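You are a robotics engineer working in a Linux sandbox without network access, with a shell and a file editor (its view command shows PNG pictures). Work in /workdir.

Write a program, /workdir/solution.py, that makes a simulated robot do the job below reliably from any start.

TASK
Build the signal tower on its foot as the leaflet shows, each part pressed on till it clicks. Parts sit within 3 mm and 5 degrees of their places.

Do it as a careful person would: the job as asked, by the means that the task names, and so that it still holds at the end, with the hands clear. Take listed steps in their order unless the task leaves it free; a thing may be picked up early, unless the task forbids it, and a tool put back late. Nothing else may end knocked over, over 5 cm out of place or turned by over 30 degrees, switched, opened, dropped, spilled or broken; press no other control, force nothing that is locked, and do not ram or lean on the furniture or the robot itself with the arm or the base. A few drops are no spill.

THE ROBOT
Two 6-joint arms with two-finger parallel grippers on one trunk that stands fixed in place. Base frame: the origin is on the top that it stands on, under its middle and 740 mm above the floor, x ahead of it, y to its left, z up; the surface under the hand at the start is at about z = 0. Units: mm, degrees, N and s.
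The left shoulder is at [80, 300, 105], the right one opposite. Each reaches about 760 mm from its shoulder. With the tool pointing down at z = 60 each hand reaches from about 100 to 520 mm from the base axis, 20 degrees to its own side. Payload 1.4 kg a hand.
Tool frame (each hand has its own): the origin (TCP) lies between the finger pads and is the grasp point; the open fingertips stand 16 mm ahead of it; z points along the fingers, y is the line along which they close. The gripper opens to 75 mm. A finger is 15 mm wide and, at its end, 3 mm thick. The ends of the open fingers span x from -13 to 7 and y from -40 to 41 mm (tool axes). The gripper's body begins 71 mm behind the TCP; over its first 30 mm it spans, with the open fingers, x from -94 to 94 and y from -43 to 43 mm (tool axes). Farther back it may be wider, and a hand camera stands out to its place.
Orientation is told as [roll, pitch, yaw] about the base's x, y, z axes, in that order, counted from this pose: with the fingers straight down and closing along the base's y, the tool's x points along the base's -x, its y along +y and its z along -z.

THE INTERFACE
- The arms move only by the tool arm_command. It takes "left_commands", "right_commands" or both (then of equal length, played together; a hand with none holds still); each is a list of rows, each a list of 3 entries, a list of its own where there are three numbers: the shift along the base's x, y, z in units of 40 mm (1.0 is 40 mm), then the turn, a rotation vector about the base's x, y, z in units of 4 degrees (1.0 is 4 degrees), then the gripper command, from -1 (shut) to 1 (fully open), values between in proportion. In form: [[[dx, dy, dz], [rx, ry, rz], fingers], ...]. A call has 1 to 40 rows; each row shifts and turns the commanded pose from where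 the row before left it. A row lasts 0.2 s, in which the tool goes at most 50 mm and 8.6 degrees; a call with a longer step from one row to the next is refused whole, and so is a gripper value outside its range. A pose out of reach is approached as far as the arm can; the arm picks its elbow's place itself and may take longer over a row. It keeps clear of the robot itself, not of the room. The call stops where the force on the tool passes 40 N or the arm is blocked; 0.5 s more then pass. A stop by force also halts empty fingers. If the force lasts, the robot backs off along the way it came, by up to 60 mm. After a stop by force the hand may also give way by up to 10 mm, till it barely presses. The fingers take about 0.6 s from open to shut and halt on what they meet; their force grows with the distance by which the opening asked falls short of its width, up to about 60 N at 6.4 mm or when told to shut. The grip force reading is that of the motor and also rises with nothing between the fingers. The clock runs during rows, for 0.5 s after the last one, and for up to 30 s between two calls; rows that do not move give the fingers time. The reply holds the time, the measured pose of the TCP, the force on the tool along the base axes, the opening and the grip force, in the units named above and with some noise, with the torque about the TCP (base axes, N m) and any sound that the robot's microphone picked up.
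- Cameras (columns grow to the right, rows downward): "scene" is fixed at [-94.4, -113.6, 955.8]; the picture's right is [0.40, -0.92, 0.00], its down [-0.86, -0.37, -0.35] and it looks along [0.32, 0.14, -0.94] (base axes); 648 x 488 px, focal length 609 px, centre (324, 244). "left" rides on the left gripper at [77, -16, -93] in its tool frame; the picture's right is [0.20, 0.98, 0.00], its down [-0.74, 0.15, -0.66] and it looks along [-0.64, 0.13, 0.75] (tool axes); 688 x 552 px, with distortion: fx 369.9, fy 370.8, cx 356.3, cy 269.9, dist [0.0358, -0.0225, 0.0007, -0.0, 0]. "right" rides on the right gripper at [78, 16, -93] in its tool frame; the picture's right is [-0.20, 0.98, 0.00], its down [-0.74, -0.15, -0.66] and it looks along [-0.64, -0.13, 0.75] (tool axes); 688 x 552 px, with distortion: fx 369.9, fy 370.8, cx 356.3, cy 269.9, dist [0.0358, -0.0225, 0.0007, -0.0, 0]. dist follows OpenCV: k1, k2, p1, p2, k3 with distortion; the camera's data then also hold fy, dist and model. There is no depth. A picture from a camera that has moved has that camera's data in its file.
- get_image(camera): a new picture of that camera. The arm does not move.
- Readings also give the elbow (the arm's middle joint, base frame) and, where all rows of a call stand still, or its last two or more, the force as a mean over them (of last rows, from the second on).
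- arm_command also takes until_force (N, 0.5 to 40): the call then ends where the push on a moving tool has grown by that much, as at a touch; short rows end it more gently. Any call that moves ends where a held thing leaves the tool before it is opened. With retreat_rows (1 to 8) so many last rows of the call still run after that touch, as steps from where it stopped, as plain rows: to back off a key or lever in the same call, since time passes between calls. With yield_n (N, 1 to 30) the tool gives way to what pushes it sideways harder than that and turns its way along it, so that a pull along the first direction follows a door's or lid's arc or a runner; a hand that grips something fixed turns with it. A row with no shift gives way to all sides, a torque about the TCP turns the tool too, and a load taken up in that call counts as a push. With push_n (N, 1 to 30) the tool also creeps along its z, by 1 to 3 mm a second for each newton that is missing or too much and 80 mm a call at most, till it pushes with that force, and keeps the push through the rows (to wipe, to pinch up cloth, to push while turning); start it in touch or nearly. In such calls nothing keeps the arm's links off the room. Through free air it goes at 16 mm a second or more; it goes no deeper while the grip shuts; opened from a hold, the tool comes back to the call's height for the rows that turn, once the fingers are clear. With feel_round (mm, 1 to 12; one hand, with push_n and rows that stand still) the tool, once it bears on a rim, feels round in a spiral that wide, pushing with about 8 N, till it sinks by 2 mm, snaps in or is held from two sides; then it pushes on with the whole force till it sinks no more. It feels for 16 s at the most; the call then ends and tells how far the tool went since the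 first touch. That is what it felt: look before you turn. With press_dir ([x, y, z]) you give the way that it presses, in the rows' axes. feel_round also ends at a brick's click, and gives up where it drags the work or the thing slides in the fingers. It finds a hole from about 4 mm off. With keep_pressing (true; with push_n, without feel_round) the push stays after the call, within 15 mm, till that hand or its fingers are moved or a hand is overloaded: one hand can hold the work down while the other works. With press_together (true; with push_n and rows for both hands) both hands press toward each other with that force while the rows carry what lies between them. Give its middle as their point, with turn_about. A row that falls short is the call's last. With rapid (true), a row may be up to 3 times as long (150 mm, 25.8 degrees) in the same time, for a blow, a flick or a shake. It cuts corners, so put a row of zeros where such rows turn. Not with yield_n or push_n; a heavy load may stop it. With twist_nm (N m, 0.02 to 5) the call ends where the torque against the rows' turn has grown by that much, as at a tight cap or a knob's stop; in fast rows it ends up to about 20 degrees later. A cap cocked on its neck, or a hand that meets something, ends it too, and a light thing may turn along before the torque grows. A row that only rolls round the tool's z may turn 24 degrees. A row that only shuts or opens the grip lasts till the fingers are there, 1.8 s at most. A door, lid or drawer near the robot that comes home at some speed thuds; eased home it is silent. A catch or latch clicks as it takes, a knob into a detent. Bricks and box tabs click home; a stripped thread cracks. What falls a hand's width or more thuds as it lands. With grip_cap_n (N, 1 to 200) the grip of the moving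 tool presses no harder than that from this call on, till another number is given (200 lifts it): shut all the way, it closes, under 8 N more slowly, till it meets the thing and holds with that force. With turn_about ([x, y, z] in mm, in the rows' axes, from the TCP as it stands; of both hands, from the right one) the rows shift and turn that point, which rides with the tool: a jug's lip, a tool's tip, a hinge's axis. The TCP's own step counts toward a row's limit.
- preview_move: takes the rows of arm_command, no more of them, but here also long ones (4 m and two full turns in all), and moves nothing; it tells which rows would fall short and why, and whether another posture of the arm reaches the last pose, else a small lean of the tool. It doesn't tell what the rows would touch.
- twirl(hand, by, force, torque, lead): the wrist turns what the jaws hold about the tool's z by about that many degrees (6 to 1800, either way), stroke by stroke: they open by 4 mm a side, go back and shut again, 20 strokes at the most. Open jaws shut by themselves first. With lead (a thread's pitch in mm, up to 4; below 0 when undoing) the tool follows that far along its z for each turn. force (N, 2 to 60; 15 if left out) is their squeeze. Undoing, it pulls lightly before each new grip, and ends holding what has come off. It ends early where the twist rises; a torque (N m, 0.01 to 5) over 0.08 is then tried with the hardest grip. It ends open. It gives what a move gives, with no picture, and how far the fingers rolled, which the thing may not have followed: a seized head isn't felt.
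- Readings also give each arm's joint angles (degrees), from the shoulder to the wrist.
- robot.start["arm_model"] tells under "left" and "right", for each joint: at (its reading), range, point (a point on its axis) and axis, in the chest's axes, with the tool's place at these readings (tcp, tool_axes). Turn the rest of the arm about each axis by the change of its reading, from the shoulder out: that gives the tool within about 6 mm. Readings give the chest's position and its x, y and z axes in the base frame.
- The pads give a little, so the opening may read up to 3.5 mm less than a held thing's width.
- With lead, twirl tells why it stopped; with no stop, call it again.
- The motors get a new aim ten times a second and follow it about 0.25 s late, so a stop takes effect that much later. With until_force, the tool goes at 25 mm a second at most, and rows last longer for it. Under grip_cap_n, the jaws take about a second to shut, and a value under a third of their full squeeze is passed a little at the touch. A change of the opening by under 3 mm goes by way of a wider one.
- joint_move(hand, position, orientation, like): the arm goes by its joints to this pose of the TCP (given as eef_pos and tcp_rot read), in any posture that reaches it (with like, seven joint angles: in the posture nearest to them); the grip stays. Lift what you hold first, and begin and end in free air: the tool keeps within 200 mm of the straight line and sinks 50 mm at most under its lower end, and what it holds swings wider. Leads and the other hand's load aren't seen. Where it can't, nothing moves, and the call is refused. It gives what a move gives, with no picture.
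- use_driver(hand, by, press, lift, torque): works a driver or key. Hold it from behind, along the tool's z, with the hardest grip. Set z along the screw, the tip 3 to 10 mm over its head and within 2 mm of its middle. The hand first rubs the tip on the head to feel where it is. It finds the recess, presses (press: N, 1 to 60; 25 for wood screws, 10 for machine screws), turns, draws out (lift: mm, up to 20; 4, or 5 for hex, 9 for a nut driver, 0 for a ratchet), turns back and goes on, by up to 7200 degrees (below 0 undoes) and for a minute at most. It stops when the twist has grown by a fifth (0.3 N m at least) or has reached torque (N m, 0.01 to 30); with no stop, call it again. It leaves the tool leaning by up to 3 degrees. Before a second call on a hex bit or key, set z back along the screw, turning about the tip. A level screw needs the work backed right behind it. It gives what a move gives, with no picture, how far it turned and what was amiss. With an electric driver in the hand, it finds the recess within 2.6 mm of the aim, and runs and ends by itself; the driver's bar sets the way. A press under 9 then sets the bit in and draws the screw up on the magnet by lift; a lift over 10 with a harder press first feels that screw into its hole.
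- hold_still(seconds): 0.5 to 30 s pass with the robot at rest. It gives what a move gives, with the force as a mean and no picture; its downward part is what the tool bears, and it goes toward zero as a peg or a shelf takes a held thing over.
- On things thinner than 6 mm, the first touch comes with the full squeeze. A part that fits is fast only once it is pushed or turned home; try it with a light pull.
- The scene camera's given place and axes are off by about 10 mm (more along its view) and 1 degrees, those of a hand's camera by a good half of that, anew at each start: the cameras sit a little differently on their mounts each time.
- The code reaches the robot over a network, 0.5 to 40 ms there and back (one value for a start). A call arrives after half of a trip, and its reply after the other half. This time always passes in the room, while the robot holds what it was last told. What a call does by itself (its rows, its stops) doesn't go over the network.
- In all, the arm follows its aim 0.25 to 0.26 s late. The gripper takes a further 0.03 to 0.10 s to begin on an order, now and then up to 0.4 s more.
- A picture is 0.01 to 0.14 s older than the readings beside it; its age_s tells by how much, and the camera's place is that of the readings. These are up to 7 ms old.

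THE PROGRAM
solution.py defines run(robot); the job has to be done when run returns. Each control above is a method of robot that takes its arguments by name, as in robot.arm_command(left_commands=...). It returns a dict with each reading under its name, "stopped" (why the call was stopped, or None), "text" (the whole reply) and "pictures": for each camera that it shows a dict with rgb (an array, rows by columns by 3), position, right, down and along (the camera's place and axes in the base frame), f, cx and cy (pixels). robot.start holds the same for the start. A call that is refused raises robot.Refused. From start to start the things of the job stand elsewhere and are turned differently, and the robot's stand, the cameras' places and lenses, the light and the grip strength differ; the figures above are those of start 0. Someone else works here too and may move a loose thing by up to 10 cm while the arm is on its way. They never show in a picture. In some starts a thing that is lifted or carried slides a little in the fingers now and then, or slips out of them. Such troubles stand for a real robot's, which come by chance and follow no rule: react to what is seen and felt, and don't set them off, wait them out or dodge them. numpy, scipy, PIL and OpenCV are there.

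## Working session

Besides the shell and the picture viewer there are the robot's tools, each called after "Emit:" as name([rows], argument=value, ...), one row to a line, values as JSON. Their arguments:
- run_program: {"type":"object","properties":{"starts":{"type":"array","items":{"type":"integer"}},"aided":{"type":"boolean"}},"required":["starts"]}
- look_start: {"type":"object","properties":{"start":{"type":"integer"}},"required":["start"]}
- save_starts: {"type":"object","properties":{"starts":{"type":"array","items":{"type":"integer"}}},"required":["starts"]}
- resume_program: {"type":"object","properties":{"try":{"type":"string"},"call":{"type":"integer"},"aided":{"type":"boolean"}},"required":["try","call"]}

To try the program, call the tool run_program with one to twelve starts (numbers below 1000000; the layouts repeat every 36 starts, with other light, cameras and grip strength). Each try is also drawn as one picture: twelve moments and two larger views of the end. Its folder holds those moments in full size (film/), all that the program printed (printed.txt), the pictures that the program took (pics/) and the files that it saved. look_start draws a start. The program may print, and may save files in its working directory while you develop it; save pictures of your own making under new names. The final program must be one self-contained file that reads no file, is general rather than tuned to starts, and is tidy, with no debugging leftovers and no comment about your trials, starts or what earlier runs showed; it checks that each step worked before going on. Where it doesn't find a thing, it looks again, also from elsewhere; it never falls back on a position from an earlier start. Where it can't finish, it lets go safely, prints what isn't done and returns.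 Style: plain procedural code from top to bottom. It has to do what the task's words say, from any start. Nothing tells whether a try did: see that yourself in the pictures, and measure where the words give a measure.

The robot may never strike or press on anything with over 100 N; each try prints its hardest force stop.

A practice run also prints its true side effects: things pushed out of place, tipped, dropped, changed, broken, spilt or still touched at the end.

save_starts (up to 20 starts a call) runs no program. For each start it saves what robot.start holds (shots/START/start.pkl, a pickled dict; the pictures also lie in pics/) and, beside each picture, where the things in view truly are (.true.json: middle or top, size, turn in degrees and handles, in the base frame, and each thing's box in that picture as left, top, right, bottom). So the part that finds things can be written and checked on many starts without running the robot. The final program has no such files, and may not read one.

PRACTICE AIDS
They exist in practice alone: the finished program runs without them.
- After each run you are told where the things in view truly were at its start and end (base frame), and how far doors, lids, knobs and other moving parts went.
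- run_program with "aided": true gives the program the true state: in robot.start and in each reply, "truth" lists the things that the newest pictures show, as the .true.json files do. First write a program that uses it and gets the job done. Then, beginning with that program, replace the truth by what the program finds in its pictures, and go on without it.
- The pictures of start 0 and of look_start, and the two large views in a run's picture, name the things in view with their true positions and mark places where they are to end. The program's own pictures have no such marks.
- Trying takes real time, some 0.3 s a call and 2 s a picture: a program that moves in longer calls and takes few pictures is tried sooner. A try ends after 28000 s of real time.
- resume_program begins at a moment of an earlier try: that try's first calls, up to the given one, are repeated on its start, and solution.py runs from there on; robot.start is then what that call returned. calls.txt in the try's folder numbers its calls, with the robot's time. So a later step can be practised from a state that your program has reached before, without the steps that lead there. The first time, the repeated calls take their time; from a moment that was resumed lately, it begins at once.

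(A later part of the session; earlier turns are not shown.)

```bash
cd /workdir; for r in $(ls -d runs/* | tail -3); do echo == $r; grep -v "pic \|PRINT" $r/log.txt | cut -c1-140; done
```

```text
== runs/026_start0
[313] FASTEN right
[313] SEE_TOP right 0
[314]    mv r 3 [1.5,2.9,18.1] > [230.5,-35.4,244.6] [4.2,-34.4,55.8] F [-1.3,-1.9,-2.2] g 66.2
[315]    mv r 3 [0.0,0.0,0.0] > [229.8,-36.1,244.4] [4.0,-34.1,55.7] F [-0.3,-0.3,0.2] g 0.0
[316]   locate (8, 6) share 0.90 7.5 d [-0.2,-0.8,1.2] tilt [-0.8,-1.0]
[316] PRESS right
[317]    mv r 2 [-0.3,-1.3,-4.0] > [229.5,-37.6,240.4] [4.0,-33.7,55.6] F [0.0,2.2,1.9] g 0.0
[318]    mv r 2 [0.0,0.0,-4.0] > [229.4,-37.6,237.4] [4.0,-33.9,55.6] F [1.7,1.8,3.6] g 0.0
[319]    mv r 2 [-1.5,-2.5,-1.9] > [229.0,-37.6,237.0] [3.9,-34.1,55.7] F [0.1,-0.3,1.5] g 0.0
[320]    mv r 2 [-1.5,-2.5,-1.9] > [230.3,-38.0,236.8] [4.0,-33.7,55.5] F [-2.1,-1.4,1.3] g 0.0
[321]    mv r 2 [-1.5,-2.5,-1.9] > [229.6,-39.0,236.5] [4.0,-33.8,55.5] F [0.9,1.4,5.9] g 0.0
[322]    mv r 2 [-1.5,-2.5,-1.9] > [229.7,-38.8,236.2] [4.0,-33.6,55.5] F [0.8,1.1,7.4] g 0.0
[323]    mv r 2 [-1.5,-2.5,-1.9] > [229.6,-38.6,235.8] [3.9,-33.6,55.6] F [-0.5,-0.6,6.3] g 0.0
[324]    mv r 2 [-1.5,-2.5,-1.9] > [229.0,-38.8,235.6] [3.8,-33.7,55.7] F [0.7,1.8,9.6] g 0.0
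[325]    mv r 2 [-1.5,-2.5,-1.9] > [229.9,-39.5,235.2] [3.8,-33.3,55.6] F [-0.6,-0.6,9.5] g 0.0
[326]    mv r 2 [-1.5,-2.5,-1.9] > [229.0,-39.6,234.1] [3.8,-33.1,55.8] F [0.1,1.2,11.0] g 0.0 heard: snap
[327]    mv r 14 [11.7,19.8,15.1] > [229.3,-37.2,236.8] [4.1,-33.8,55.6] F [0.8,-0.7,0.4] g 0.0
[328]    mv r 4 [0.0,0.0,12.0] > [230.3,-36.7,249.8] [4.1,-34.4,55.6] F [-0.4,-1.3,-2.1] g 0.0
[329]    mv r 2 [0.0,0.0,20.0] > [230.1,-36.8,269.7] [4.1,-34.3,55.6] F [-1.6,-0.6,-2.7] g 0.0
== runs/027_start22
[300] FASTEN right
[300] SEE_TOP right 0
[301]    mv r 3 [0.1,0.3,17.5] > [281.3,-130.2,250.4] [0.4,-35.5,38.0] F [-1.5,-0.9,-2.9] g 66.3
[302]    mv r 3 [0.0,0.0,0.0] > [281.4,-130.3,250.4] [0.4,-35.5,37.9] F [0.3,0.0,0.3] g 0.0
[303]   locate (8, 6) share 0.79 6.8 d [2.0,1.6,3.0] tilt [5.0,2.0]
[303] PRESS right
[304]    mv r 2 [2.9,2.6,-2.2] > [283.0,-129.4,247.2] [0.4,-35.0,37.9] F [-1.6,-0.5,-0.6] g 0.0
[305]    mv r 2 [0.9,1.2,0.7] > [283.2,-128.3,247.3] [0.4,-35.0,38.0] F [-0.8,-1.9,-2.0] g 0.0
[306]    mv r 1 [0.8,0.4,0.6] > [284.7,-126.8,248.7] [0.4,-35.2,38.0] F [-1.4,-1.5,-2.7] g 0.0
[307]    mv r 3 [0.0,0.0,-4.5] > [285.0,-126.4,244.8] [0.5,-35.1,38.0] F [0.9,1.3,3.9] g 0.0
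[308]    mv r 2 [-2.3,-1.8,-1.9] > [285.5,-126.8,244.4] [0.5,-35.0,37.9] F [-0.1,0.5,2.7] g 0.0
[309]    mv r 2 [-2.3,-1.8,-1.9] > [285.5,-126.9,244.4] [0.5,-35.0,37.9] F [0.6,1.0,5.5] g 0.0
[310]    mv r 2 [-2.3,-1.8,-1.9] > [285.6,-126.8,244.2] [0.5,-34.9,37.9] F [-0.5,-0.1,4.0] g 0.0
[311]    mv r 2 [-2.3,-1.8,-1.9] > [285.0,-127.2,244.0] [0.5,-34.5,37.9] F [-0.2,-0.2,2.9] g 0.0
[312]    mv r 2 [-2.3,-1.8,-1.9] > [284.5,-126.6,243.8] [0.5,-34.5,38.0] F [0.9,0.7,7.5] g 0.0
[313]    mv r 2 [-2.3,-1.8,-1.9] > [284.1,-127.9,243.3] [0.5,-34.5,37.9] F [2.0,1.4,9.1] g 0.0
[314]    mv r 2 [-2.3,-1.8,-1.9] > [284.4,-127.9,242.9] [0.4,-34.6,37.9] F [0.5,1.2,10.6] g 0.0
[315]    mv r 2 [-2.3,-1.8,-1.9] > [284.0,-127.9,242.4] [0.5,-34.6,37.9] F [-1.3,-0.1,9.6] g 0.0
[316]    mv r 2 [-2.3,-1.8,-1.9] > [284.0,-127.9,242.0] [0.8,-34.1,37.7] F [-0.8,-0.6,11.2] g 0.0
[317]    mv r 2 [-2.3,-1.8,-1.9] > [283.5,-128.6,241.8] [0.8,-34.2,37.7] F [-1.2,0.2,12.1] g 0.0
[318]    mv r 2 [-2.3,-1.8,-1.9] > [282.4,-127.8,241.6] [0.7,-34.0,37.9] F [0.8,0.4,15.0] g 0.0
[319]    mv r 2 [-2.3,-1.8,-1.9] > [282.9,-128.0,239.8] [0.6,-34.0,38.0] F [0.9,1.3,15.6] g 0.0
[320]    mv r 2 [-2.3,-1.8,-1.9] > [283.4,-128.8,238.7] [0.8,-33.6,37.8] F [-0.5,1.3,14.4] g 0.0
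[321]    mv r 23 [29.6,23.0,24.6] > [285.8,-126.5,246.3] [0.6,-34.7,37.9] F [-1.5,-1.0,-2.1] g 0.0
[322]    mv r 4 [0.0,0.0,12.0] > [286.8,-126.0,259.1] [0.6,-35.2,38.0] F [-1.0,-1.2,-2.3] g 0.0
[322] SEE_TOP right 66
[323]    mv r 2 [-6.6,-4.5,-8.9] > [280.1,-131.5,250.4] [0.6,-34.5,37.9] F [0.1,1.1,2.3] g 0.0
[324]    mv r 3 [0.0,0.0,0.0] > [280.0,-131.8,249.9] [0.4,-34.8,38.0] F [-0.1,-0.5,0.2] g 66.0
[325]   locate (8, 6) share 0.81 6.7 d [1.1,2.0,2.8] tilt [4.4,2.7]
[325] EASE right
[326]    mv r 3 [-1.3,1.4,-19.5] > [278.3,-129.8,229.6] [0.3,-34.7,38.2] F [0.7,-0.1,3.3] g 66.0
[327]    mv r 3 [0.0,0.0,0.0] > [278.3,-130.3,229.2] [0.5,-34.7,38.1] F [0.2,0.3,-1.4] g 54.0
[328]    mv r 3 [0.0,0.0,0.0] > [278.7,-130.1,229.4] [0.3,-34.9,38.2] F [-0.7,0.2,-0.3] g 48.3
[329]    mv r 3 [0.0,0.0,2.0] > [279.3,-128.5,232.0] [0.3,-35.2,38.3] F [-0.9,-1.1,-1.9] g 48.3
[330]    mv r 3 [0.0,0.0,2.0] > [279.3,-129.0,234.0] [0.3,-35.3,38.3] F [-1.2,-1.9,-2.3] g 48.3
[331]    mv r 3 [0.0,0.0,0.0] > [279.2,-129.6,233.9] [0.3,-35.4,38.1] F [0.5,0.0,0.8] g 66.3
[331] SEE_TOP right 0
[332]    mv r 3 [0.9,-0.9,16.3] > [280.6,-130.3,250.1] [0.3,-35.6,38.0] F [-1.0,-0.8,-3.0] g 66.3
[333]    mv r 3 [0.0,0.0,0.0] > [280.5,-130.0,250.6] [0.4,-35.3,38.0] F [1.6,0.6,0.7] g 0.0
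[334]   locate (8, 6) share 0.75 6.1 d [1.9,3.4,3.1] tilt [4.9,4.9]
[334] PRESS right
[335]    mv r 2 [3.8,5.0,-2.4] > [281.7,-126.0,247.5] [0.4,-34.9,38.3] F [-0.1,-0.8,-0.7] g 0.0
[336]    mv r 2 [1.8,0.7,0.5] > [283.9,-125.1,247.1] [0.4,-34.8,38.2] F [-1.2,-2.0,-1.7] g 0.0
[337]    mv r 2 [0.0,0.0,-2.9] > [284.7,-124.8,244.8] [0.4,-34.9,38.1] F [1.2,0.9,3.2] g 0.0
[338]    mv r 2 [-2.3,-1.8,-1.9] > [284.9,-125.6,244.8] [0.5,-34.7,38.0] F [-0.9,0.5,-1.1] g 0.0
[339]    mv r 2 [-2.3,-1.8,-1.9] > [284.9,-125.4,244.4] [0.4,-34.6,38.0] F [-1.6,-0.2,0.0] g 0.0
[340]    mv r 2 [-2.3,-1.8,-1.9] > [284.2,-126.1,244.1] [0.4,-34.6,38.0] F [0.3,0.3,1.3] g 0.0
[341]    mv r 2 [-2.3,-1.8,-1.9] > [283.9,-125.2,243.9] [0.4,-34.5,38.2] F [1.6,0.1,4.8] g 0.0
[342]    mv r 2 [-2.3,-1.8,-1.9] > [284.2,-126.3,243.7] [0.4,-34.5,38.1] F [1.6,1.3,7.1] g 0.0
[343]    mv r 2 [-2.3,-1.8,-1.9] > [283.0,-125.9,243.5] [0.4,-34.3,38.2] F [0.7,0.2,6.7] g 0.0 heard: pop
[344]    mv r 11 [13.8,10.8,11.3] > [285.0,-123.5,245.3] [0.3,-34.8,38.4] F [1.3,0.2,0.8] g 0.0
[345]    mv r 4 [0.0,0.0,12.0] > [286.6,-123.5,257.8] [0.3,-35.3,38.3] F [-0.9,-1.6,-2.3] g 0.0
[345] SEE_TOP right 66
[346]    mv r 2 [-6.4,-7.0,-7.6] > [280.2,-132.3,249.5] [0.3,-34.9,37.9] F [1.0,-0.1,1.9] g 0.0
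[347]    mv r 3 [0.0,0.0,0.0] > [280.6,-131.8,250.5] [0.4,-35.0,38.0] F [-0.1,-0.3,-0.4] g 66.0
[348]   locate (8, 6) share 0.42 3.7 d [-2.0,-0.9,2.1] tilt [-3.3,-1.8]
[348] EASE right
[349]    mv r 3 [-4.9,-1.5,-20.8] > [274.9,-133.3,228.6] [0.6,-34.6,38.2] F [1.8,0.1,1.6] g 66.0
[350]    mv r 3 [0.0,0.0,0.0] > [275.1,-133.2,228.7] [0.6,-34.9,38.2] F [1.5,-0.1,1.7] g 54.0
[351]    mv r 3 [0.0,0.0,0.0] > [274.8,-131.9,228.6] [0.4,-35.2,38.3] F [1.0,0.8,1.6] g 48.3
[352]    mv r 3 [0.0,0.0,2.0] > [275.1,-132.3,231.4] [0.4,-35.4,38.3] F [-1.5,-1.3,-2.1] g 48.3
[353]    mv r 3 [0.0,0.0,2.0] > [274.6,-132.0,233.7] [0.4,-35.5,38.3] F [-1.1,-0.2,-2.1] g 48.3
[354]    mv r 3 [0.0,0.0,0.0] > [275.0,-131.5,234.2] [0.4,-35.3,38.3] F [-0.6,-0.8,-2.4] g 66.3
[354] SEE_TOP right 0
[355]    mv r 3 [5.2,1.0,16.0] > [280.2,-131.6,249.8] [0.4,-35.3,37.9] F [-2.0,-1.0,-3.7] g 66.3
[356]    mv r 3 [0.0,0.0,0.0] > [279.4,-131.9,249.2] [0.3,-35.2,38.0] F [-1.3,-0.9,-0.6] g 0.0
[357]   locate (8, 6) share 0.39 3.5 d [2.2,4.0,2.3] tilt [0.4,1.3]
[357] PRESS right
[358]    mv r 2 [3.8,6.5,-1.6] > [281.4,-127.5,247.1] [0.4,-34.9,38.2] F [-1.3,-1.2,-1.3] g 0.0
[359]    mv r 2 [1.3,1.5,0.3] > [282.3,-125.3,246.6] [0.5,-34.8,38.2] F [-0.2,-0.5,-2.3] g 0.0
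[360]    mv r 2 [0.0,0.0,-3.0] > [283.2,-123.9,245.5] [0.4,-35.0,38.2] F [1.5,0.2,1.0] g 0.0
[361]    mv r 2 [-2.3,-1.8,-1.9] > [283.2,-124.2,244.9] [0.5,-34.9,38.2] F [0.6,0.9,0.6] g 0.0
[362]    mv r 2 [-2.3,-1.8,-1.9] > [283.5,-125.1,244.6] [0.5,-34.8,38.1] F [-1.0,-0.5,0.8] g 0.0
[363]    mv r 2 [-2.3,-1.8,-1.9] > [282.9,-125.2,244.4] [0.5,-34.7,38.1] F [0.9,1.2,4.0] g 0.0
[364]    mv r 2 [-2.3,-1.8,-1.9] > [282.7,-125.1,244.0] [0.5,-34.6,38.2] F [0.8,1.1,5.2] g 0.0
[365]    mv r 2 [-2.3,-1.8,-1.9] > [281.7,-125.4,243.9] [0.5,-34.7,38.2] F [1.6,1.4,6.5] g 0.0
[366]    mv r 2 [-2.3,-1.8,-1.9] > [282.5,-125.9,243.5] [0.5,-34.7,38.1] F [1.1,1.4,7.6] g 0.0
[367]    mv r 2 [-2.3,-1.8,-1.9] > [282.4,-125.9,243.0] [0.5,-34.6,38.1] F [2.4,1.2,9.8] g 0.0
[368]    mv r 2 [-2.3,-1.8,-1.9] > [281.1,-125.1,242.5] [0.6,-34.2,38.3] F [0.6,-0.1,8.4] g 0.0
[369]    mv r 2 [-2.3,-1.8,-1.9] > [280.6,-126.2,242.5] [0.6,-34.3,38.3] F [0.3,0.5,10.6] g 0.0
[370]    mv r 2 [-2.3,-1.8,-1.9] > [281.3,-125.7,241.6] [0.6,-34.1,38.1] F [0.4,0.3,10.8] g 0.0
[371]    mv r 2 [-2.3,-1.8,-1.9] > [281.1,-126.3,241.6] [0.6,-33.9,38.1] F [1.5,0.7,12.3] g 0.0
[372]    mv r 2 [-2.3,-1.8,-1.9] > [281.0,-126.8,240.7] [0.6,-33.9,38.1] F [0.1,0.2,13.2] g 0.0
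[373]    mv r 2 [-2.3,-1.8,-1.9] > [280.6,-126.6,240.2] [0.5,-34.1,38.2] F [0.9,1.0,16.5] g 0.0
[374]    mv r 23 [30.0,23.3,24.6] > [282.9,-125.4,246.6] [0.6,-35.0,38.0] F [-0.8,-2.1,-1.1] g 0.0
[375]    mv r 4 [0.0,0.0,12.0] > [283.3,-124.5,259.2] [0.6,-35.6,38.0] F [-0.9,-1.5,-2.1] g 0.0
[375] SEE_TOP right 66
[376]    mv r 2 [-3.2,-6.1,-9.0] > [280.0,-132.0,250.0] [0.6,-34.9,37.7] F [0.5,1.0,1.8] g 0.0
[377]    mv r 3 [0.0,0.0,0.0] > [280.1,-130.8,250.5] [0.5,-34.9,37.9] F [0.2,0.6,0.3] g 66.0
[378]   locate (8, 6) share 0.43 3.5 d [-1.0,0.0,-0.6] tilt [-0.9,0.2]
[378] EASE right
[379]    mv r 3 [-3.4,-1.6,-23.5] > [276.3,-133.5,225.6] [0.5,-34.6,37.9] F [1.0,0.8,2.8] g 66.0
[380]    mv r 1 [0.3,0.8,1.0] > [276.4,-132.5,226.8] [0.5,-34.7,38.0] F [-0.8,-0.5,-1.3] g 66.0
[381]    mv r 3 [0.0,0.0,0.0] > [276.7,-132.8,226.9] [0.8,-34.7,37.8] F [-0.9,-1.1,-2.4] g 54.0
[382]    mv r 3 [0.0,0.0,0.0] > [276.3,-132.3,227.0] [0.9,-34.8,37.9] F [-0.3,1.0,-0.3] g 48.3
[383]    mv r 3 [0.0,0.0,2.0] > [277.9,-131.4,230.4] [0.9,-35.2,37.8] F [-1.0,-0.2,-2.3] g 48.3
[384]    mv r 3 [0.0,0.0,2.0] > [277.8,-132.0,230.7] [0.9,-35.1,37.7] F [-0.3,0.7,-0.8] g 48.3
[385]    mv r 3 [0.0,0.0,0.0] > [277.4,-131.4,231.2] [0.9,-35.2,37.8] F [-0.1,-0.1,-1.2] g 66.3
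[385] SEE_TOP right 0
[386]    mv r 3 [2.8,0.9,19.0] > [281.1,-130.3,250.6] [0.9,-35.4,37.6] F [-1.5,-1.4,-2.6] g 66.3
[387]    mv r 3 [0.0,0.0,0.0] > [280.4,-131.2,250.1] [0.7,-35.3,37.7] F [1.5,0.5,0.6] g 0.0
[388]   locate (8, 6) share 0.46 4.3 d [0.1,-0.1,2.0] tilt [0.0,0.1]
[388] PRESS right
[389]    mv r 1 [0.7,1.3,-2.9] > [280.1,-130.3,247.0] [0.7,-35.0,37.8] F [-2.2,-0.8,-2.4] g 0.0
[390]    mv r 2 [0.0,0.0,-3.8] > [283.5,-127.6,246.2] [0.7,-36.0,37.8] F [0.6,0.5,5.0] g 0.0
[391]    mv r 2 [-2.3,-1.8,-1.9] > [282.3,-128.4,245.8] [0.7,-36.0,37.9] F [0.5,0.3,5.5] g 0.0
[392]    mv r 2 [-2.3,-1.8,-1.9] > [281.5,-128.9,246.0] [0.8,-35.5,37.9] F [0.2,-0.8,4.6] g 0.0
[393]    mv r 2 [-2.3,-1.8,-1.9] > [280.8,-129.7,245.2] [0.7,-35.4,37.8] F [0.6,0.6,8.1] g 0.0
[394]    mv r 2 [-2.3,-1.8,-1.9] > [280.7,-129.5,244.9] [0.6,-35.3,37.9] F [1.0,-0.3,8.6] g 0.0
[395]    mv r 2 [-2.3,-1.8,-1.9] > [280.7,-130.0,244.7] [0.6,-35.3,37.9] F [-0.1,-0.7,6.7] g 0.0
[396]    mv r 2 [-2.3,-1.8,-1.9] > [281.3,-130.4,244.3] [0.6,-35.1,37.8] F [-0.9,0.5,8.5] g 0.0
[397]    mv r 2 [-2.3,-1.8,-1.9] > [281.1,-130.9,244.1] [0.6,-34.8,37.7] F [-0.2,-0.9,9.1] g 0.0
[398]    mv r 2 [-2.3,-1.8,-1.9] > [281.1,-130.7,243.4] [0.7,-34.7,37.6] F [-1.4,-0.4,10.8] g 0.0
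[399]    mv r 2 [-2.3,-1.8,-1.9] > [280.2,-131.1,242.6] [0.7,-34.6,37.7] F [0.6,0.3,12.1] g 0.0
[400]    mv r 2 [-2.3,-1.8,-1.9] > [280.7,-130.3,241.0] [0.6,-34.5,37.7] F [-0.9,-0.8,13.4] g 0.0
[401]    mv r 2 [-2.3,-1.8,-1.9] > [280.4,-131.6,240.8] [0.7,-34.4,37.8] F [-0.3,1.5,16.2] g 0.0
[402]    mv r 2 [-2.3,-1.8,-1.9] > [279.5,-130.9,240.3] [0.6,-34.1,37.9] F [1.4,0.5,16.9] g 0.0
[403]    mv r 2 [-2.3,-1.8,-1.9] > [279.0,-131.2,239.1] [0.6,-34.0,37.9] F [0.9,-0.9,16.6] g 0.0
[404]    mv r 23 [29.9,23.2,24.6] > [282.7,-129.4,246.6] [0.8,-35.4,37.8] F [1.2,1.1,2.1] g 0.0
[405]    mv r 4 [0.0,0.0,12.0] > [281.9,-128.6,257.2] [0.8,-35.5,38.0] F [0.0,-1.9,-2.3] g 0.0
[405] SEE_TOP right 66
[406]    mv r 1 [-1.7,-2.0,-7.0] > [278.4,-131.7,250.5] [0.8,-34.9,37.9] F [0.8,1.0,1.2] g 0.0
[407]    mv r 3 [0.0,0.0,0.0] > [279.6,-131.8,250.5] [0.8,-34.9,37.8] F [-1.0,-1.4,-1.4] g 65.7
[408]   locate (8, 6) share 0.49 3.9 d [0.8,-0.4,2.2] tilt [1.0,0.8]
[408] EASE right
[409]    mv r 3 [-1.1,-1.1,-20.7] > [277.2,-133.5,229.8] [0.8,-35.0,37.7] F [1.6,2.3,2.7] g 65.7
[410]    mv r 1 [0.9,0.4,0.0] > [277.8,-134.2,229.6] [0.8,-34.9,37.6] F [-1.2,0.4,-1.8] g 65.7
[411]    mv r 1 [0.5,0.9,0.2] > [278.2,-133.2,229.5] [0.8,-34.9,37.6] F [-1.4,-2.0,-0.8] g 65.7
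[412]    mv r 3 [0.0,0.0,0.0] > [279.4,-131.3,230.4] [0.8,-34.9,37.8] F [-1.8,-0.7,-2.0] g 53.7
[413]    mv r 3 [0.0,0.0,0.0] > [279.4,-131.4,230.5] [0.9,-35.0,37.7] F [-0.6,0.1,0.2] g 48.0
[414]    mv r 3 [0.0,0.0,2.0] > [281.0,-131.6,232.4] [0.9,-35.1,37.6] F [-1.0,-0.9,0.2] g 48.0
[415]    mv r 3 [0.0,0.0,2.0] > [280.8,-130.9,234.5] [0.9,-35.2,37.7] F [-1.2,-0.9,-2.0] g 48.0
[416]    mv r 3 [0.0,0.0,0.0] > [280.8,-130.9,234.5] [0.9,-35.2,37.7] F [0.2,-0.1,-1.3] g 66.0 heard: thud
[416] SEE_TOP right 0
[417]    mv r 2 [-0.6,0.4,15.7] > [280.8,-131.2,250.6] [0.9,-35.5,37.7] F [-2.3,-1.0,-3.2] g 66.0
[418]    mv r 3 [0.0,0.0,0.0] > [280.6,-131.1,250.9] [0.9,-35.3,37.7] F [-1.2,-1.9,-1.1] g 0.0
[419]   locate (8, 6) share 0.56 4.1 d [-3.1,-1.0,-10.1] tilt [-1.2,-0.6]
[419] PRESS right
[420]    mv r 5 [-3.0,-0.0,-15.8] > [275.8,-131.4,234.7] [1.0,-34.7,37.9] F [2.1,0.3,1.5] g 0.0
[421]    mv r 1 [1.2,0.2,0.3] > [276.3,-131.6,234.7] [1.0,-34.7,37.8] F [-0.4,-0.5,-0.7] g 0.0
[422]    mv r 1 [0.9,0.3,0.3] > [276.8,-131.3,234.8] [1.1,-34.7,37.7] F [-1.1,0.2,-1.2] g 0.0
[423]    mv r 2 [0.0,0.0,-3.7] > [277.9,-131.4,231.5] [1.1,-34.7,37.6] F [1.3,1.7,1.8] g 0.0
[424]    mv r 2 [-2.3,-1.8,-1.9] > [277.2,-131.7,230.6] [0.8,-34.5,37.7] F [-1.7,-1.0,-2.1] g 0.0
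[425]    mv r 2 [-2.3,-1.8,-1.9] > [276.4,-131.7,230.3] [0.9,-34.4,37.7] F [1.6,0.3,1.9] g 0.0
[426]    mv r 2 [-2.3,-1.8,-1.9] > [276.4,-132.8,229.9] [0.9,-34.4,37.6] F [1.0,1.1,5.1] g 0.0
[427]    mv r 2 [-2.3,-1.8,-1.9] > [276.3,-132.9,229.7] [1.1,-34.0,37.5] F [-0.6,-0.4,1.5] g 0.0
[428]    mv r 2 [-2.3,-1.8,-1.9] > [275.5,-133.3,229.5] [1.0,-34.1,37.6] F [0.8,1.0,7.6] g 0.0
[429]    mv r 2 [-2.3,-1.8,-1.9] > [275.9,-133.4,229.2] [1.0,-34.1,37.6] F [-0.5,-0.1,7.0] g 0.0
[430]    mv r 2 [-2.3,-1.8,-1.9] > [276.0,-133.5,229.0] [1.0,-33.6,37.6] F [-0.5,-0.5,6.5] g 0.0
[431]    mv r 2 [-2.3,-1.8,-1.9] > [275.8,-133.5,228.5] [1.0,-33.7,37.6] F [-0.5,-1.2,8.5] g 0.0
[432]    mv r 2 [-2.3,-1.8,-1.9] > [275.7,-133.7,228.0] [1.0,-33.5,37.5] F [-0.6,0.5,10.9] g 0.0
[433]    mv r 2 [-2.3,-1.8,-1.9] > [275.5,-134.4,227.6] [1.0,-33.3,37.7] F [-0.6,-0.3,12.2] g 0.0
[434]    mv r 2 [-2.3,-1.8,-1.9] > [275.2,-134.1,226.2] [1.0,-33.2,37.7] F [-0.9,0.1,12.1] g 0.0
[435]    mv r 2 [-2.3,-1.8,-1.9] > [275.0,-134.4,225.3] [1.0,-33.2,37.7] F [0.0,-0.2,14.0] g 0.0
[436]    mv r 2 [-2.3,-1.8,-1.9] > [275.2,-134.9,224.6] [1.0,-32.7,37.6] F [-0.8,0.7,13.9] g 0.0
[437]    mv r 23 [29.8,23.3,24.6] > [279.2,-131.9,232.9] [1.1,-34.7,37.8] F [0.3,-0.3,0.2] g 0.0
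[438]    mv r 4 [0.0,0.0,12.0] > [280.7,-129.9,246.5] [1.1,-35.4,37.9] F [-1.7,-1.8,-3.0] g 0.0
[439]    mv r 2 [0.0,0.0,20.0] > [281.0,-132.0,265.3] [1.1,-35.3,37.7] F [-1.2,-0.9,-3.2] g 0.0
== runs/028_start34
[216] FASTEN left
[216] SEE_TOP left 0
[217]    mv l 5 [2.1,-1.7,38.8] > [233.4,116.4,205.7] [0.3,-22.0,-47.8] F [-1.5,1.4,-2.8] g 66.2
[218]    mv l 3 [0.0,0.0,0.0] > [233.4,116.5,206.1] [0.3,-22.1,-47.8] F [0.6,-1.1,1.0] g 0.0
[219]   locate (8, 6) share 0.71 9.5 d [2.0,0.7,-1.1] tilt [0.3,-0.7]
[219] PRESS left
[220]    mv l 2 [1.3,-0.2,-6.5] > [233.2,117.7,199.1] [0.3,-21.7,-47.6] F [0.6,-1.6,1.7] g 0.0
[221]    mv l 1 [1.0,-1.0,0.3] > [233.1,117.3,199.6] [0.3,-21.8,-47.7] F [-0.7,1.4,-1.3] g 0.0
[222]    mv l 1 [1.1,-0.7,-0.0] > [234.1,117.0,199.0] [0.3,-21.8,-47.6] F [-1.2,1.3,-0.5] g 0.0
[223]    mv l 2 [0.0,0.0,-3.4] > [235.2,115.4,196.9] [0.3,-22.2,-47.6] F [-0.1,-0.7,5.1] g 0.0 heard: snap
[224]    mv l 1 [0.0,0.0,0.0] > [235.1,115.5,196.8] [0.3,-22.2,-47.6] F [0.4,0.3,4.3] g 0.0
[225]    mv l 4 [0.0,0.0,12.0] > [234.8,115.1,207.4] [0.3,-22.3,-47.8] F [-0.2,1.3,-3.1] g 0.0
[226]    mv l 2 [0.0,0.0,20.0] > [235.3,115.5,227.4] [0.3,-22.3,-47.7] F [-1.2,2.1,-1.8] g 0.0
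```

```bash
cd /workdir && wc -l src/*.py && cat src/a_head.py src/b_arm.py
```

```text
  115 src/a_head.py
  178 src/b_arm.py
  236 src/c_fit.py
  133 src/d_find.py
   97 src/e_move.py
  144 src/f_look.py
  326 src/g_job.py
 1229 total
"""Builds the signal tower on its foot, part by part, and presses each part on till it clicks.

Lengths are in mm and angles in degrees, in the robot's base frame. The scene camera finds
the things roughly; each grasp and each joint is then lined up with the hand's own camera.
"""
import re

import cv2
import numpy as np
from scipy.sparse.csgraph import dijkstra
from scipy.spatial.distance import cdist
from scipy.spatial.transform import Rotation

# The parts in the leaflet's order.
ORDER = ['black base', 'green lamp', 'green lens', 'yellow lamp', 'yellow lens',
         'red lamp', 'red lens', 'grey buzzer', 'white cap']

# For each kind, about its own axis: how much it adds to the tower, its full height, the height
# at which the fingertips grasp it, its solids (radius, bottom, top) and its edges (radius, height).
KINDS = {
    'foot': dict(rise=26, height=36, solids=[(12.4, 6, 26), (9, 26, 35.2)],
                 rings=[(12.5, 6), (12.3, 25.8), (9, 26), (8.7, 35.2)]),
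    'base': dict(rise=24, height=29, grasp=5, solids=[(25, 0, 23.6), (20, 24, 27.8), (18.8, 28, 29)],
                 rings=[(25, 0), (24.8, 24), (20, 24), (20, 27.8), (18.8, 29), (13.2, 29), (6.6, 29)]),
    'lamp': dict(rise=12, height=38, grasp=2, solids=[(25, 0, 11.6), (20, 12, 15.8), (18.8, 16, 17), (8, 17, 37)],
                 rings=[(25, 0), (24.7, 12), (20, 12), (20, 15.8), (18.8, 17), (8, 17), (8, 37), (7, 38)]),
    'lens': dict(rise=32, height=37, grasp=8, solids=[(24.8, 0, 31.8), (20, 32, 35.8), (18.8, 36, 37)],
                 rings=[(24.9, 0), (24.7, 32), (20, 32), (20, 35.8), (18.8, 37), (15.7, 37)]),
    'buzzer': dict(rise=22, height=27, grasp=4, solids=[(25, 0, 21.6), (20, 22, 25.8), (18.8, 26, 27)],
                   rings=[(25, 0), (24.7, 22), (20, 22), (20, 25.8), (18.8, 27)]),
    'cap': dict(rise=17, height=17, grasp=1.5, solids=[(25, 0, 11)], rings=[(25, 0), (24.9, 11)],
                dome=(25, 6.5, 10.5)),
}
RADIUS = 25                                     # of every part
BOARD = (155, 210, 265)                         # a leaflet's slanted face: depth, half width, height
TABLE = ((-110, -560), (540, 560))              # the corners of where things are looked for
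LOW_THINGS = 42                                 # nothing that lies on the table is higher

# The robot: its mast as cylinders (x, y, radius, top), an arm as balls (joint, share of the way
# to the next joint, radius), and about how far a degree of each joint moves the hand.
MAST = [(0, 0, 48, 95), (-15, 0, 38, 170), (-70, 0, 50, 330)]
ARM_BALLS = [(1, 0, 40), (1, 0.15, 36), (1, 0.3, 36), (1, 0.45, 36), (1, 0.6, 36), (1, 0.75, 36), (1, 0.9, 52),
             (1, 1, 52), (2, 0.15, 52), (2, 0.35, 36), (2, 0.5, 36), (2, 0.65, 36), (2, 0.8, 36), (2, 1, 46),
             (3, 0.6, 42), (3, 1.2, 42)]
REACH_OF_JOINTS = np.array([6, 6, 5, 4, 3, 1.5])
STIFFNESS_OF_JOINTS = np.array([40, 40, 40, 1, 1, 1])
HANDS = {'left': -1, 'right': 1}                # the side of the tool's y that its camera is on
JOINTS = [0, 1, 3, 4, 5, 6]                     # the readings that belong to moving joints
OPEN = 75                                       # the full opening of the fingers
PAD = np.array([-1, 0, 17.0])                   # the middle of the fingertips, in the tool frame
TIP = np.array([3, 0, 17.0])                    # their edge that is lowest when they lean
UP = np.array([0, 0, 1.0])
DOWN = np.diag([-1.0, 1, -1])                   # the tool's axes with the fingers straight down

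WINDOW = 14                                     # pixels that a shape is shifted each way in a close search
HOVER = 68                                      # the fingertips' height before and after a grasp
TOWER_LEANS = (10, 20, 25, 30, 35)              # how the fingers may lean at the tower
TABLE_LEANS = (-20, -10, 0) + TOWER_LEANS + (40,)
ROOMY, TIGHT = (3, 7, 15), (-3, 3, 7.5)         # least room (mm), least slack of the joints, step of the heading

S = {}                                          # the robot, its last reply and what is known


# ---------------------------------------------------------------- geometry

def unit(v):
    return v / np.maximum(np.linalg.norm(v, axis=-1, keepdims=True), 1e-9)


def norm(v):
    return np.linalg.norm(v, axis=-1)


def turn(vector):
    return Rotation.from_rotvec(np.asarray(vector, float), degrees=True).as_matrix()


def turn_of(matrix):
    return Rotation.from_matrix(matrix).as_rotvec(degrees=True)


def between(a, b):
    """The shortest turn from direction a to direction b."""
    axis = np.cross(a, b)
    return turn(unit(axis) * np.degrees(np.arctan2(norm(axis), a @ b)))


def attitude(yaw, lean):
    """The tool's axes with the fingers leaning forward from straight down, heading along yaw."""
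    return turn(np.multiply.outer(yaw, UP)) @ turn(np.multiply.outer(lean, [0, -1, 0])) @ DOWN


def tilt_of(R):
    return norm(turn_of(between(R[:, 2], UP)))


def kind_of(name):
    return KINDS[name.split()[-1]]


def grasp_height(name, lean):
    """How far above a part's bottom the middle of the leaning fingertips takes it."""
    return kind_of(name)['grasp'] + 5.5 * np.abs(np.sin(np.radians(lean)))


def seat_height(count):
    """Where the next part sits on a tower of so many parts."""
    return sum(kind_of(name)['rise'] for name in ['foot'] + ORDER[:count])


def tower_height(count):
    last = kind_of((['foot'] + ORDER)[count])
    return seat_height(count) - last['rise'] + last['height']


# ---------------------------------------------------------------- the arms' reach and room

def forward(hand, angles):
    """Joint points, joint axes, TCP and tool axes for rows of joint angles."""
    model = S['model'][hand]
    offset, bend = S['error'][hand]
    R = np.tile(np.eye(3), (len(angles), 1, 1))
    shift = np.array(S['reply']['chest position']) + offset
    points, axes = [], []
    for angle, j in zip(angles.T, JOINTS):
        axis = unit(np.array(model['axis'][j]))
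        points.append(R @ model['point'][j] + shift)
        axes.append(R @ axis)
        R = R @ turn(np.outer(angle - model['at'][j], axis))
        shift = points[-1] - R @ model['point'][j]
    tool = R @ np.transpose(model['tool_axes']) @ bend
    return np.stack(points, 1), np.stack(axes, 1), R @ model['tcp'] + shift, tool


def other_hand(hand):
    return 'left' if hand == 'right' else 'right'


def arm_base(hand):
    return np.array(S['model'][hand]['point'][0][:2])


def bearing(hand, p):
    d = np.asarray(p)[..., :2] - arm_base(hand)
    return np.degrees(np.arctan2(d[..., 1], d[..., 0]))


def joint_angles(hand):
    return np.array(S['reply'][hand + '_joint angles'])[JOINTS]


def inverse(hand, p, R):
    """Joint angles for rows of poses, and how far each stays from the joints' limits."""
    angles = np.tile([0, 25, 75, 60, 90, 0.0], (len(p), 1))
    angles[:, 0] = bearing(hand, p) * S['model'][hand]['axis'][0][2]
    for _ in range(16):
        points, axes, p_now, R_now = forward(hand, angles)
        error = np.c_[p - p_now, 3.5 * turn_of(R @ R_now.transpose(0, 2, 1))]
        J = np.concatenate([np.cross(axes, p_now[:, None] - points) * np.pi / 180, 3.5 * axes], 2)
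        step = np.linalg.solve(J @ J.transpose(0, 2, 1) + 0.03 * np.eye(6), J @ error[..., None])[..., 0]
        angles += step / np.maximum(np.abs(step).max(1, keepdims=True) / 25, 1)
    low, high = np.array(S['model'][hand]['range'])[JOINTS].T
    slack = np.minimum(angles - low - [0, 0, 15, 0, 15, 0], high - angles).min(1)
    return angles, np.where(norm(error) < 1, slack, -99)


def hand_balls(hand, gap):
    """Balls (x, y, z, radius) in the tool frame that fill the fingers, the gripper and its camera."""
    balls = [(x, side * (gap + thick) / 2, z, thick / 2)
             for z, far, thick in ((15, -6, 4), (3, -17, 6), (-11, -29, 8), (-22, -38, 12),
                                   (-36, -54, 18), (-52, -72, 25))
             for x in np.linspace(5 - thick / 2, far, 2 - far // 22) for side in (-1, 1)]
    balls += [(x, y, -81, 20) for x in np.linspace(-12, -74, 4) for y in np.linspace(-50, 50, 5)]
    balls += [(-44, 0, z, 36) for z in (-115, -145, -175)]
    side = HANDS[hand]
    return np.array(balls + [(88, 16 * side, -103, 26), (55, 12 * side, -120, 14), (20, 6 * side, -125, 16)])


def body(hand, angles, gap, load=None):
    """Centres (by rows of joint angles) and radii of the balls that fill an arm, from its shoulder out."""
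    points, _, p, R = forward(hand, angles)
    balls = hand_balls(hand, gap) if load is None else np.vstack([hand_balls(hand, gap), load])
    links = [points[:, a] + share * (points[:, a + 1] - points[:, a]) for a, share, _ in ARM_BALLS]
    centres = np.concatenate([np.stack(links, 1), p[:, None] + balls[:, :3] @ R.transpose(0, 2, 1)], 1)
    return centres, np.r_[[radius for _, _, radius in ARM_BALLS], balls[:, 3]]


def to_post(P, x, y, radius, top):
    """The distance of points from an upright cylinder."""
    side, over = np.hypot(P[..., 0] - x, P[..., 1] - y) - radius, P[..., 2] - top
    return np.where((side > 0) & (over > 0), np.hypot(side, over), np.maximum(side, over))


def to_board(P, board):
    """The distance of points from a leaflet and what is behind it."""
    depth, half, height = BOARD
    Q = (P - [board[0], board[1], 0]) @ turn(board[2] * UP)
    return np.max([Q @ unit(np.array([-height, 0, depth])), np.abs(Q[..., 1]) - half, Q[..., 2] - height], 0)


def clearance(hand, angles, gap, count, other, parts=None, load=None):
    """For rows of joint angles, the least room round the arm, with a tower of count parts standing.

    other holds the other arm's joint angles. Without a list of the parts on the table,
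    the whole table counts as covered by low things.
    """
    centres, radii = body(hand, angles, gap, load)
    x, y, _ = S['foot']
    tall = [to_post(centres, *post) for post in MAST + [(x, y, RADIUS, tower_height(count))]]
    tall += [to_board(centres, board) for board in S['boards']]
    tall += [centres[..., 1] - S['right limit'], S['boards'][0][0] + BOARD[0] - centres[..., 0]]
    gaps = [np.min(tall, 0) - 8]
    if parts is None:
        gaps.append(centres[..., 2] - LOW_THINGS)
    else:
        gaps += [to_post(centres, *p[:2], RADIUS, 38) for p in parts] + [centres[..., 2] + 20 * (radii < 14)]
    room = (np.min(gaps, 0) - radii).min(1)
    tool, tool_radii = centres[:, len(ARM_BALLS):], radii[len(ARM_BALLS):]
    own = [to_post(tool, *arm_base(side), 48, 90) for side in HANDS]
    own += [norm(tool - centres[:, k, None]) - radius for k, radius in enumerate((54, 40, 36, 36, 36, 36))]
    room = np.minimum(room, (np.min(own, 0) - tool_radii).min(1))
    theirs, their_radii = body(other_hand(hand), other[None], OPEN)
    apart = cdist(centres.reshape(-1, 3), theirs[0]) - their_radii
    return np.minimum(room, (apart.min(1).reshape(len(angles), -1) - radii).min(1) - 10)


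def stances(hand, place, heights, leans, count, parts, limits):
    """For each lean that can put the fingertips at these heights over a place: (comfort, heading)."""
    least_room, least_slack, step = limits
    swing, lean = (a.ravel() for a in np.meshgrid(np.arange(-120, 121.0, step), leans))
    yaw = bearing(hand, place) + swing
    R = attitude(yaw, lean)
    room, slack = np.full((2, len(R)), 25.0)
    for height in heights:
        angles, limit = inverse(hand, place + height * UP - R @ PAD, R)
        slack = np.minimum(slack, limit)
        if slack.max() <= least_slack:
            return {}
        room = np.minimum(room, clearance(hand, angles, OPEN, count, S['park'][other_hand(hand)], parts))
    comfort = room + np.minimum(room - 6, 0) + slack / 2 - np.abs(swing) / 10 - np.abs(lean - 20) / 4
    for side, spot, bad_yaw, bad_lean in S['failed']:
        if side == hand and norm(spot - place) < 25:
            comfort -= 30 * (np.abs(yaw - bad_yaw) < 20) * (np.abs(lean - bad_lean) < 8)
    usable = [k for k in np.argsort(comfort) if room[k] > least_room and slack[k] > least_slack]
    return {lean[k]: (comfort[k], yaw[k]) for k in usable}


def give(hand):
    """How the soft arm yields to a push from below its fingertips: the fingertips' shift, the TCP's, and the turn."""
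    points, axes, p, R = (a[0] for a in forward(hand, joint_angles(hand)[None]))
    J = np.cross(axes, p + R @ TIP - points)
    steps = J[:, 2] / STIFFNESS_OF_JOINTS
    steps /= steps @ J[:, 2]
    return steps @ J, steps @ np.cross(axes, p - points), np.degrees(steps @ axes)


def route(hand, goal, lean, load):
    """Joint angles, in short steps, that lead an arm to a goal clear of everything; or None."""
    other, gap = joint_angles(other_hand(hand)), max(S['reply'][hand + '_finger_gap'], S['grip'][hand])

    def room(angles):
        return clearance(hand, angles, gap, S['built'], other, load=load)

    def steps(a, b):
        return np.linspace(a, b, 2 + int(norm((b - a) * REACH_OF_JOINTS) / 15))

    yaw, far, high = (a.ravel() for a in np.meshgrid(np.arange(-75, 121, 15.0) * HANDS[hand],
                                                     (200, 260, 330, 410), (85, 150, 215, 275)))
    R = attitude(yaw, np.maximum(lean, high / 9 - 5))
    tips = np.c_[arm_base(hand) + far[:, None] * (turn(np.outer(yaw, UP))[:, :2, 0]), high]
    waypoints, slack = inverse(hand, tips - R @ PAD, R)
    ends = np.array([joint_angles(hand), goal])
    room_at_ends = room(ends)
    for margin in (22, 12, 4):
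        nodes = np.vstack([ends, waypoints[(slack > 4) & (room(waypoints) > margin)]])
        cost = cdist(nodes * REACH_OF_JOINTS, nodes * REACH_OF_JOINTS) + 40
        for _ in range(400):
            length, previous = dijkstra(cost, indices=1, return_predecessors=True)
            if np.isinf(length[0]):
                break
            path, node = [ends[:1]], 0
            while node != 1:
                leg = steps(nodes[node], nodes[previous[node]])
                from_ends = cdist(leg * REACH_OF_JOINTS, ends * REACH_OF_JOINTS)
                if (room(leg) < np.minimum(margin, (room_at_ends - 2 + 0.1 * from_ends).min(1))).any():
                    cost[node, previous[node]] = cost[previous[node], node] = np.inf
                    break
                path, node = path + [leg[1:]], previous[node]
            else:
                return np.vstack(path)
    return None
```

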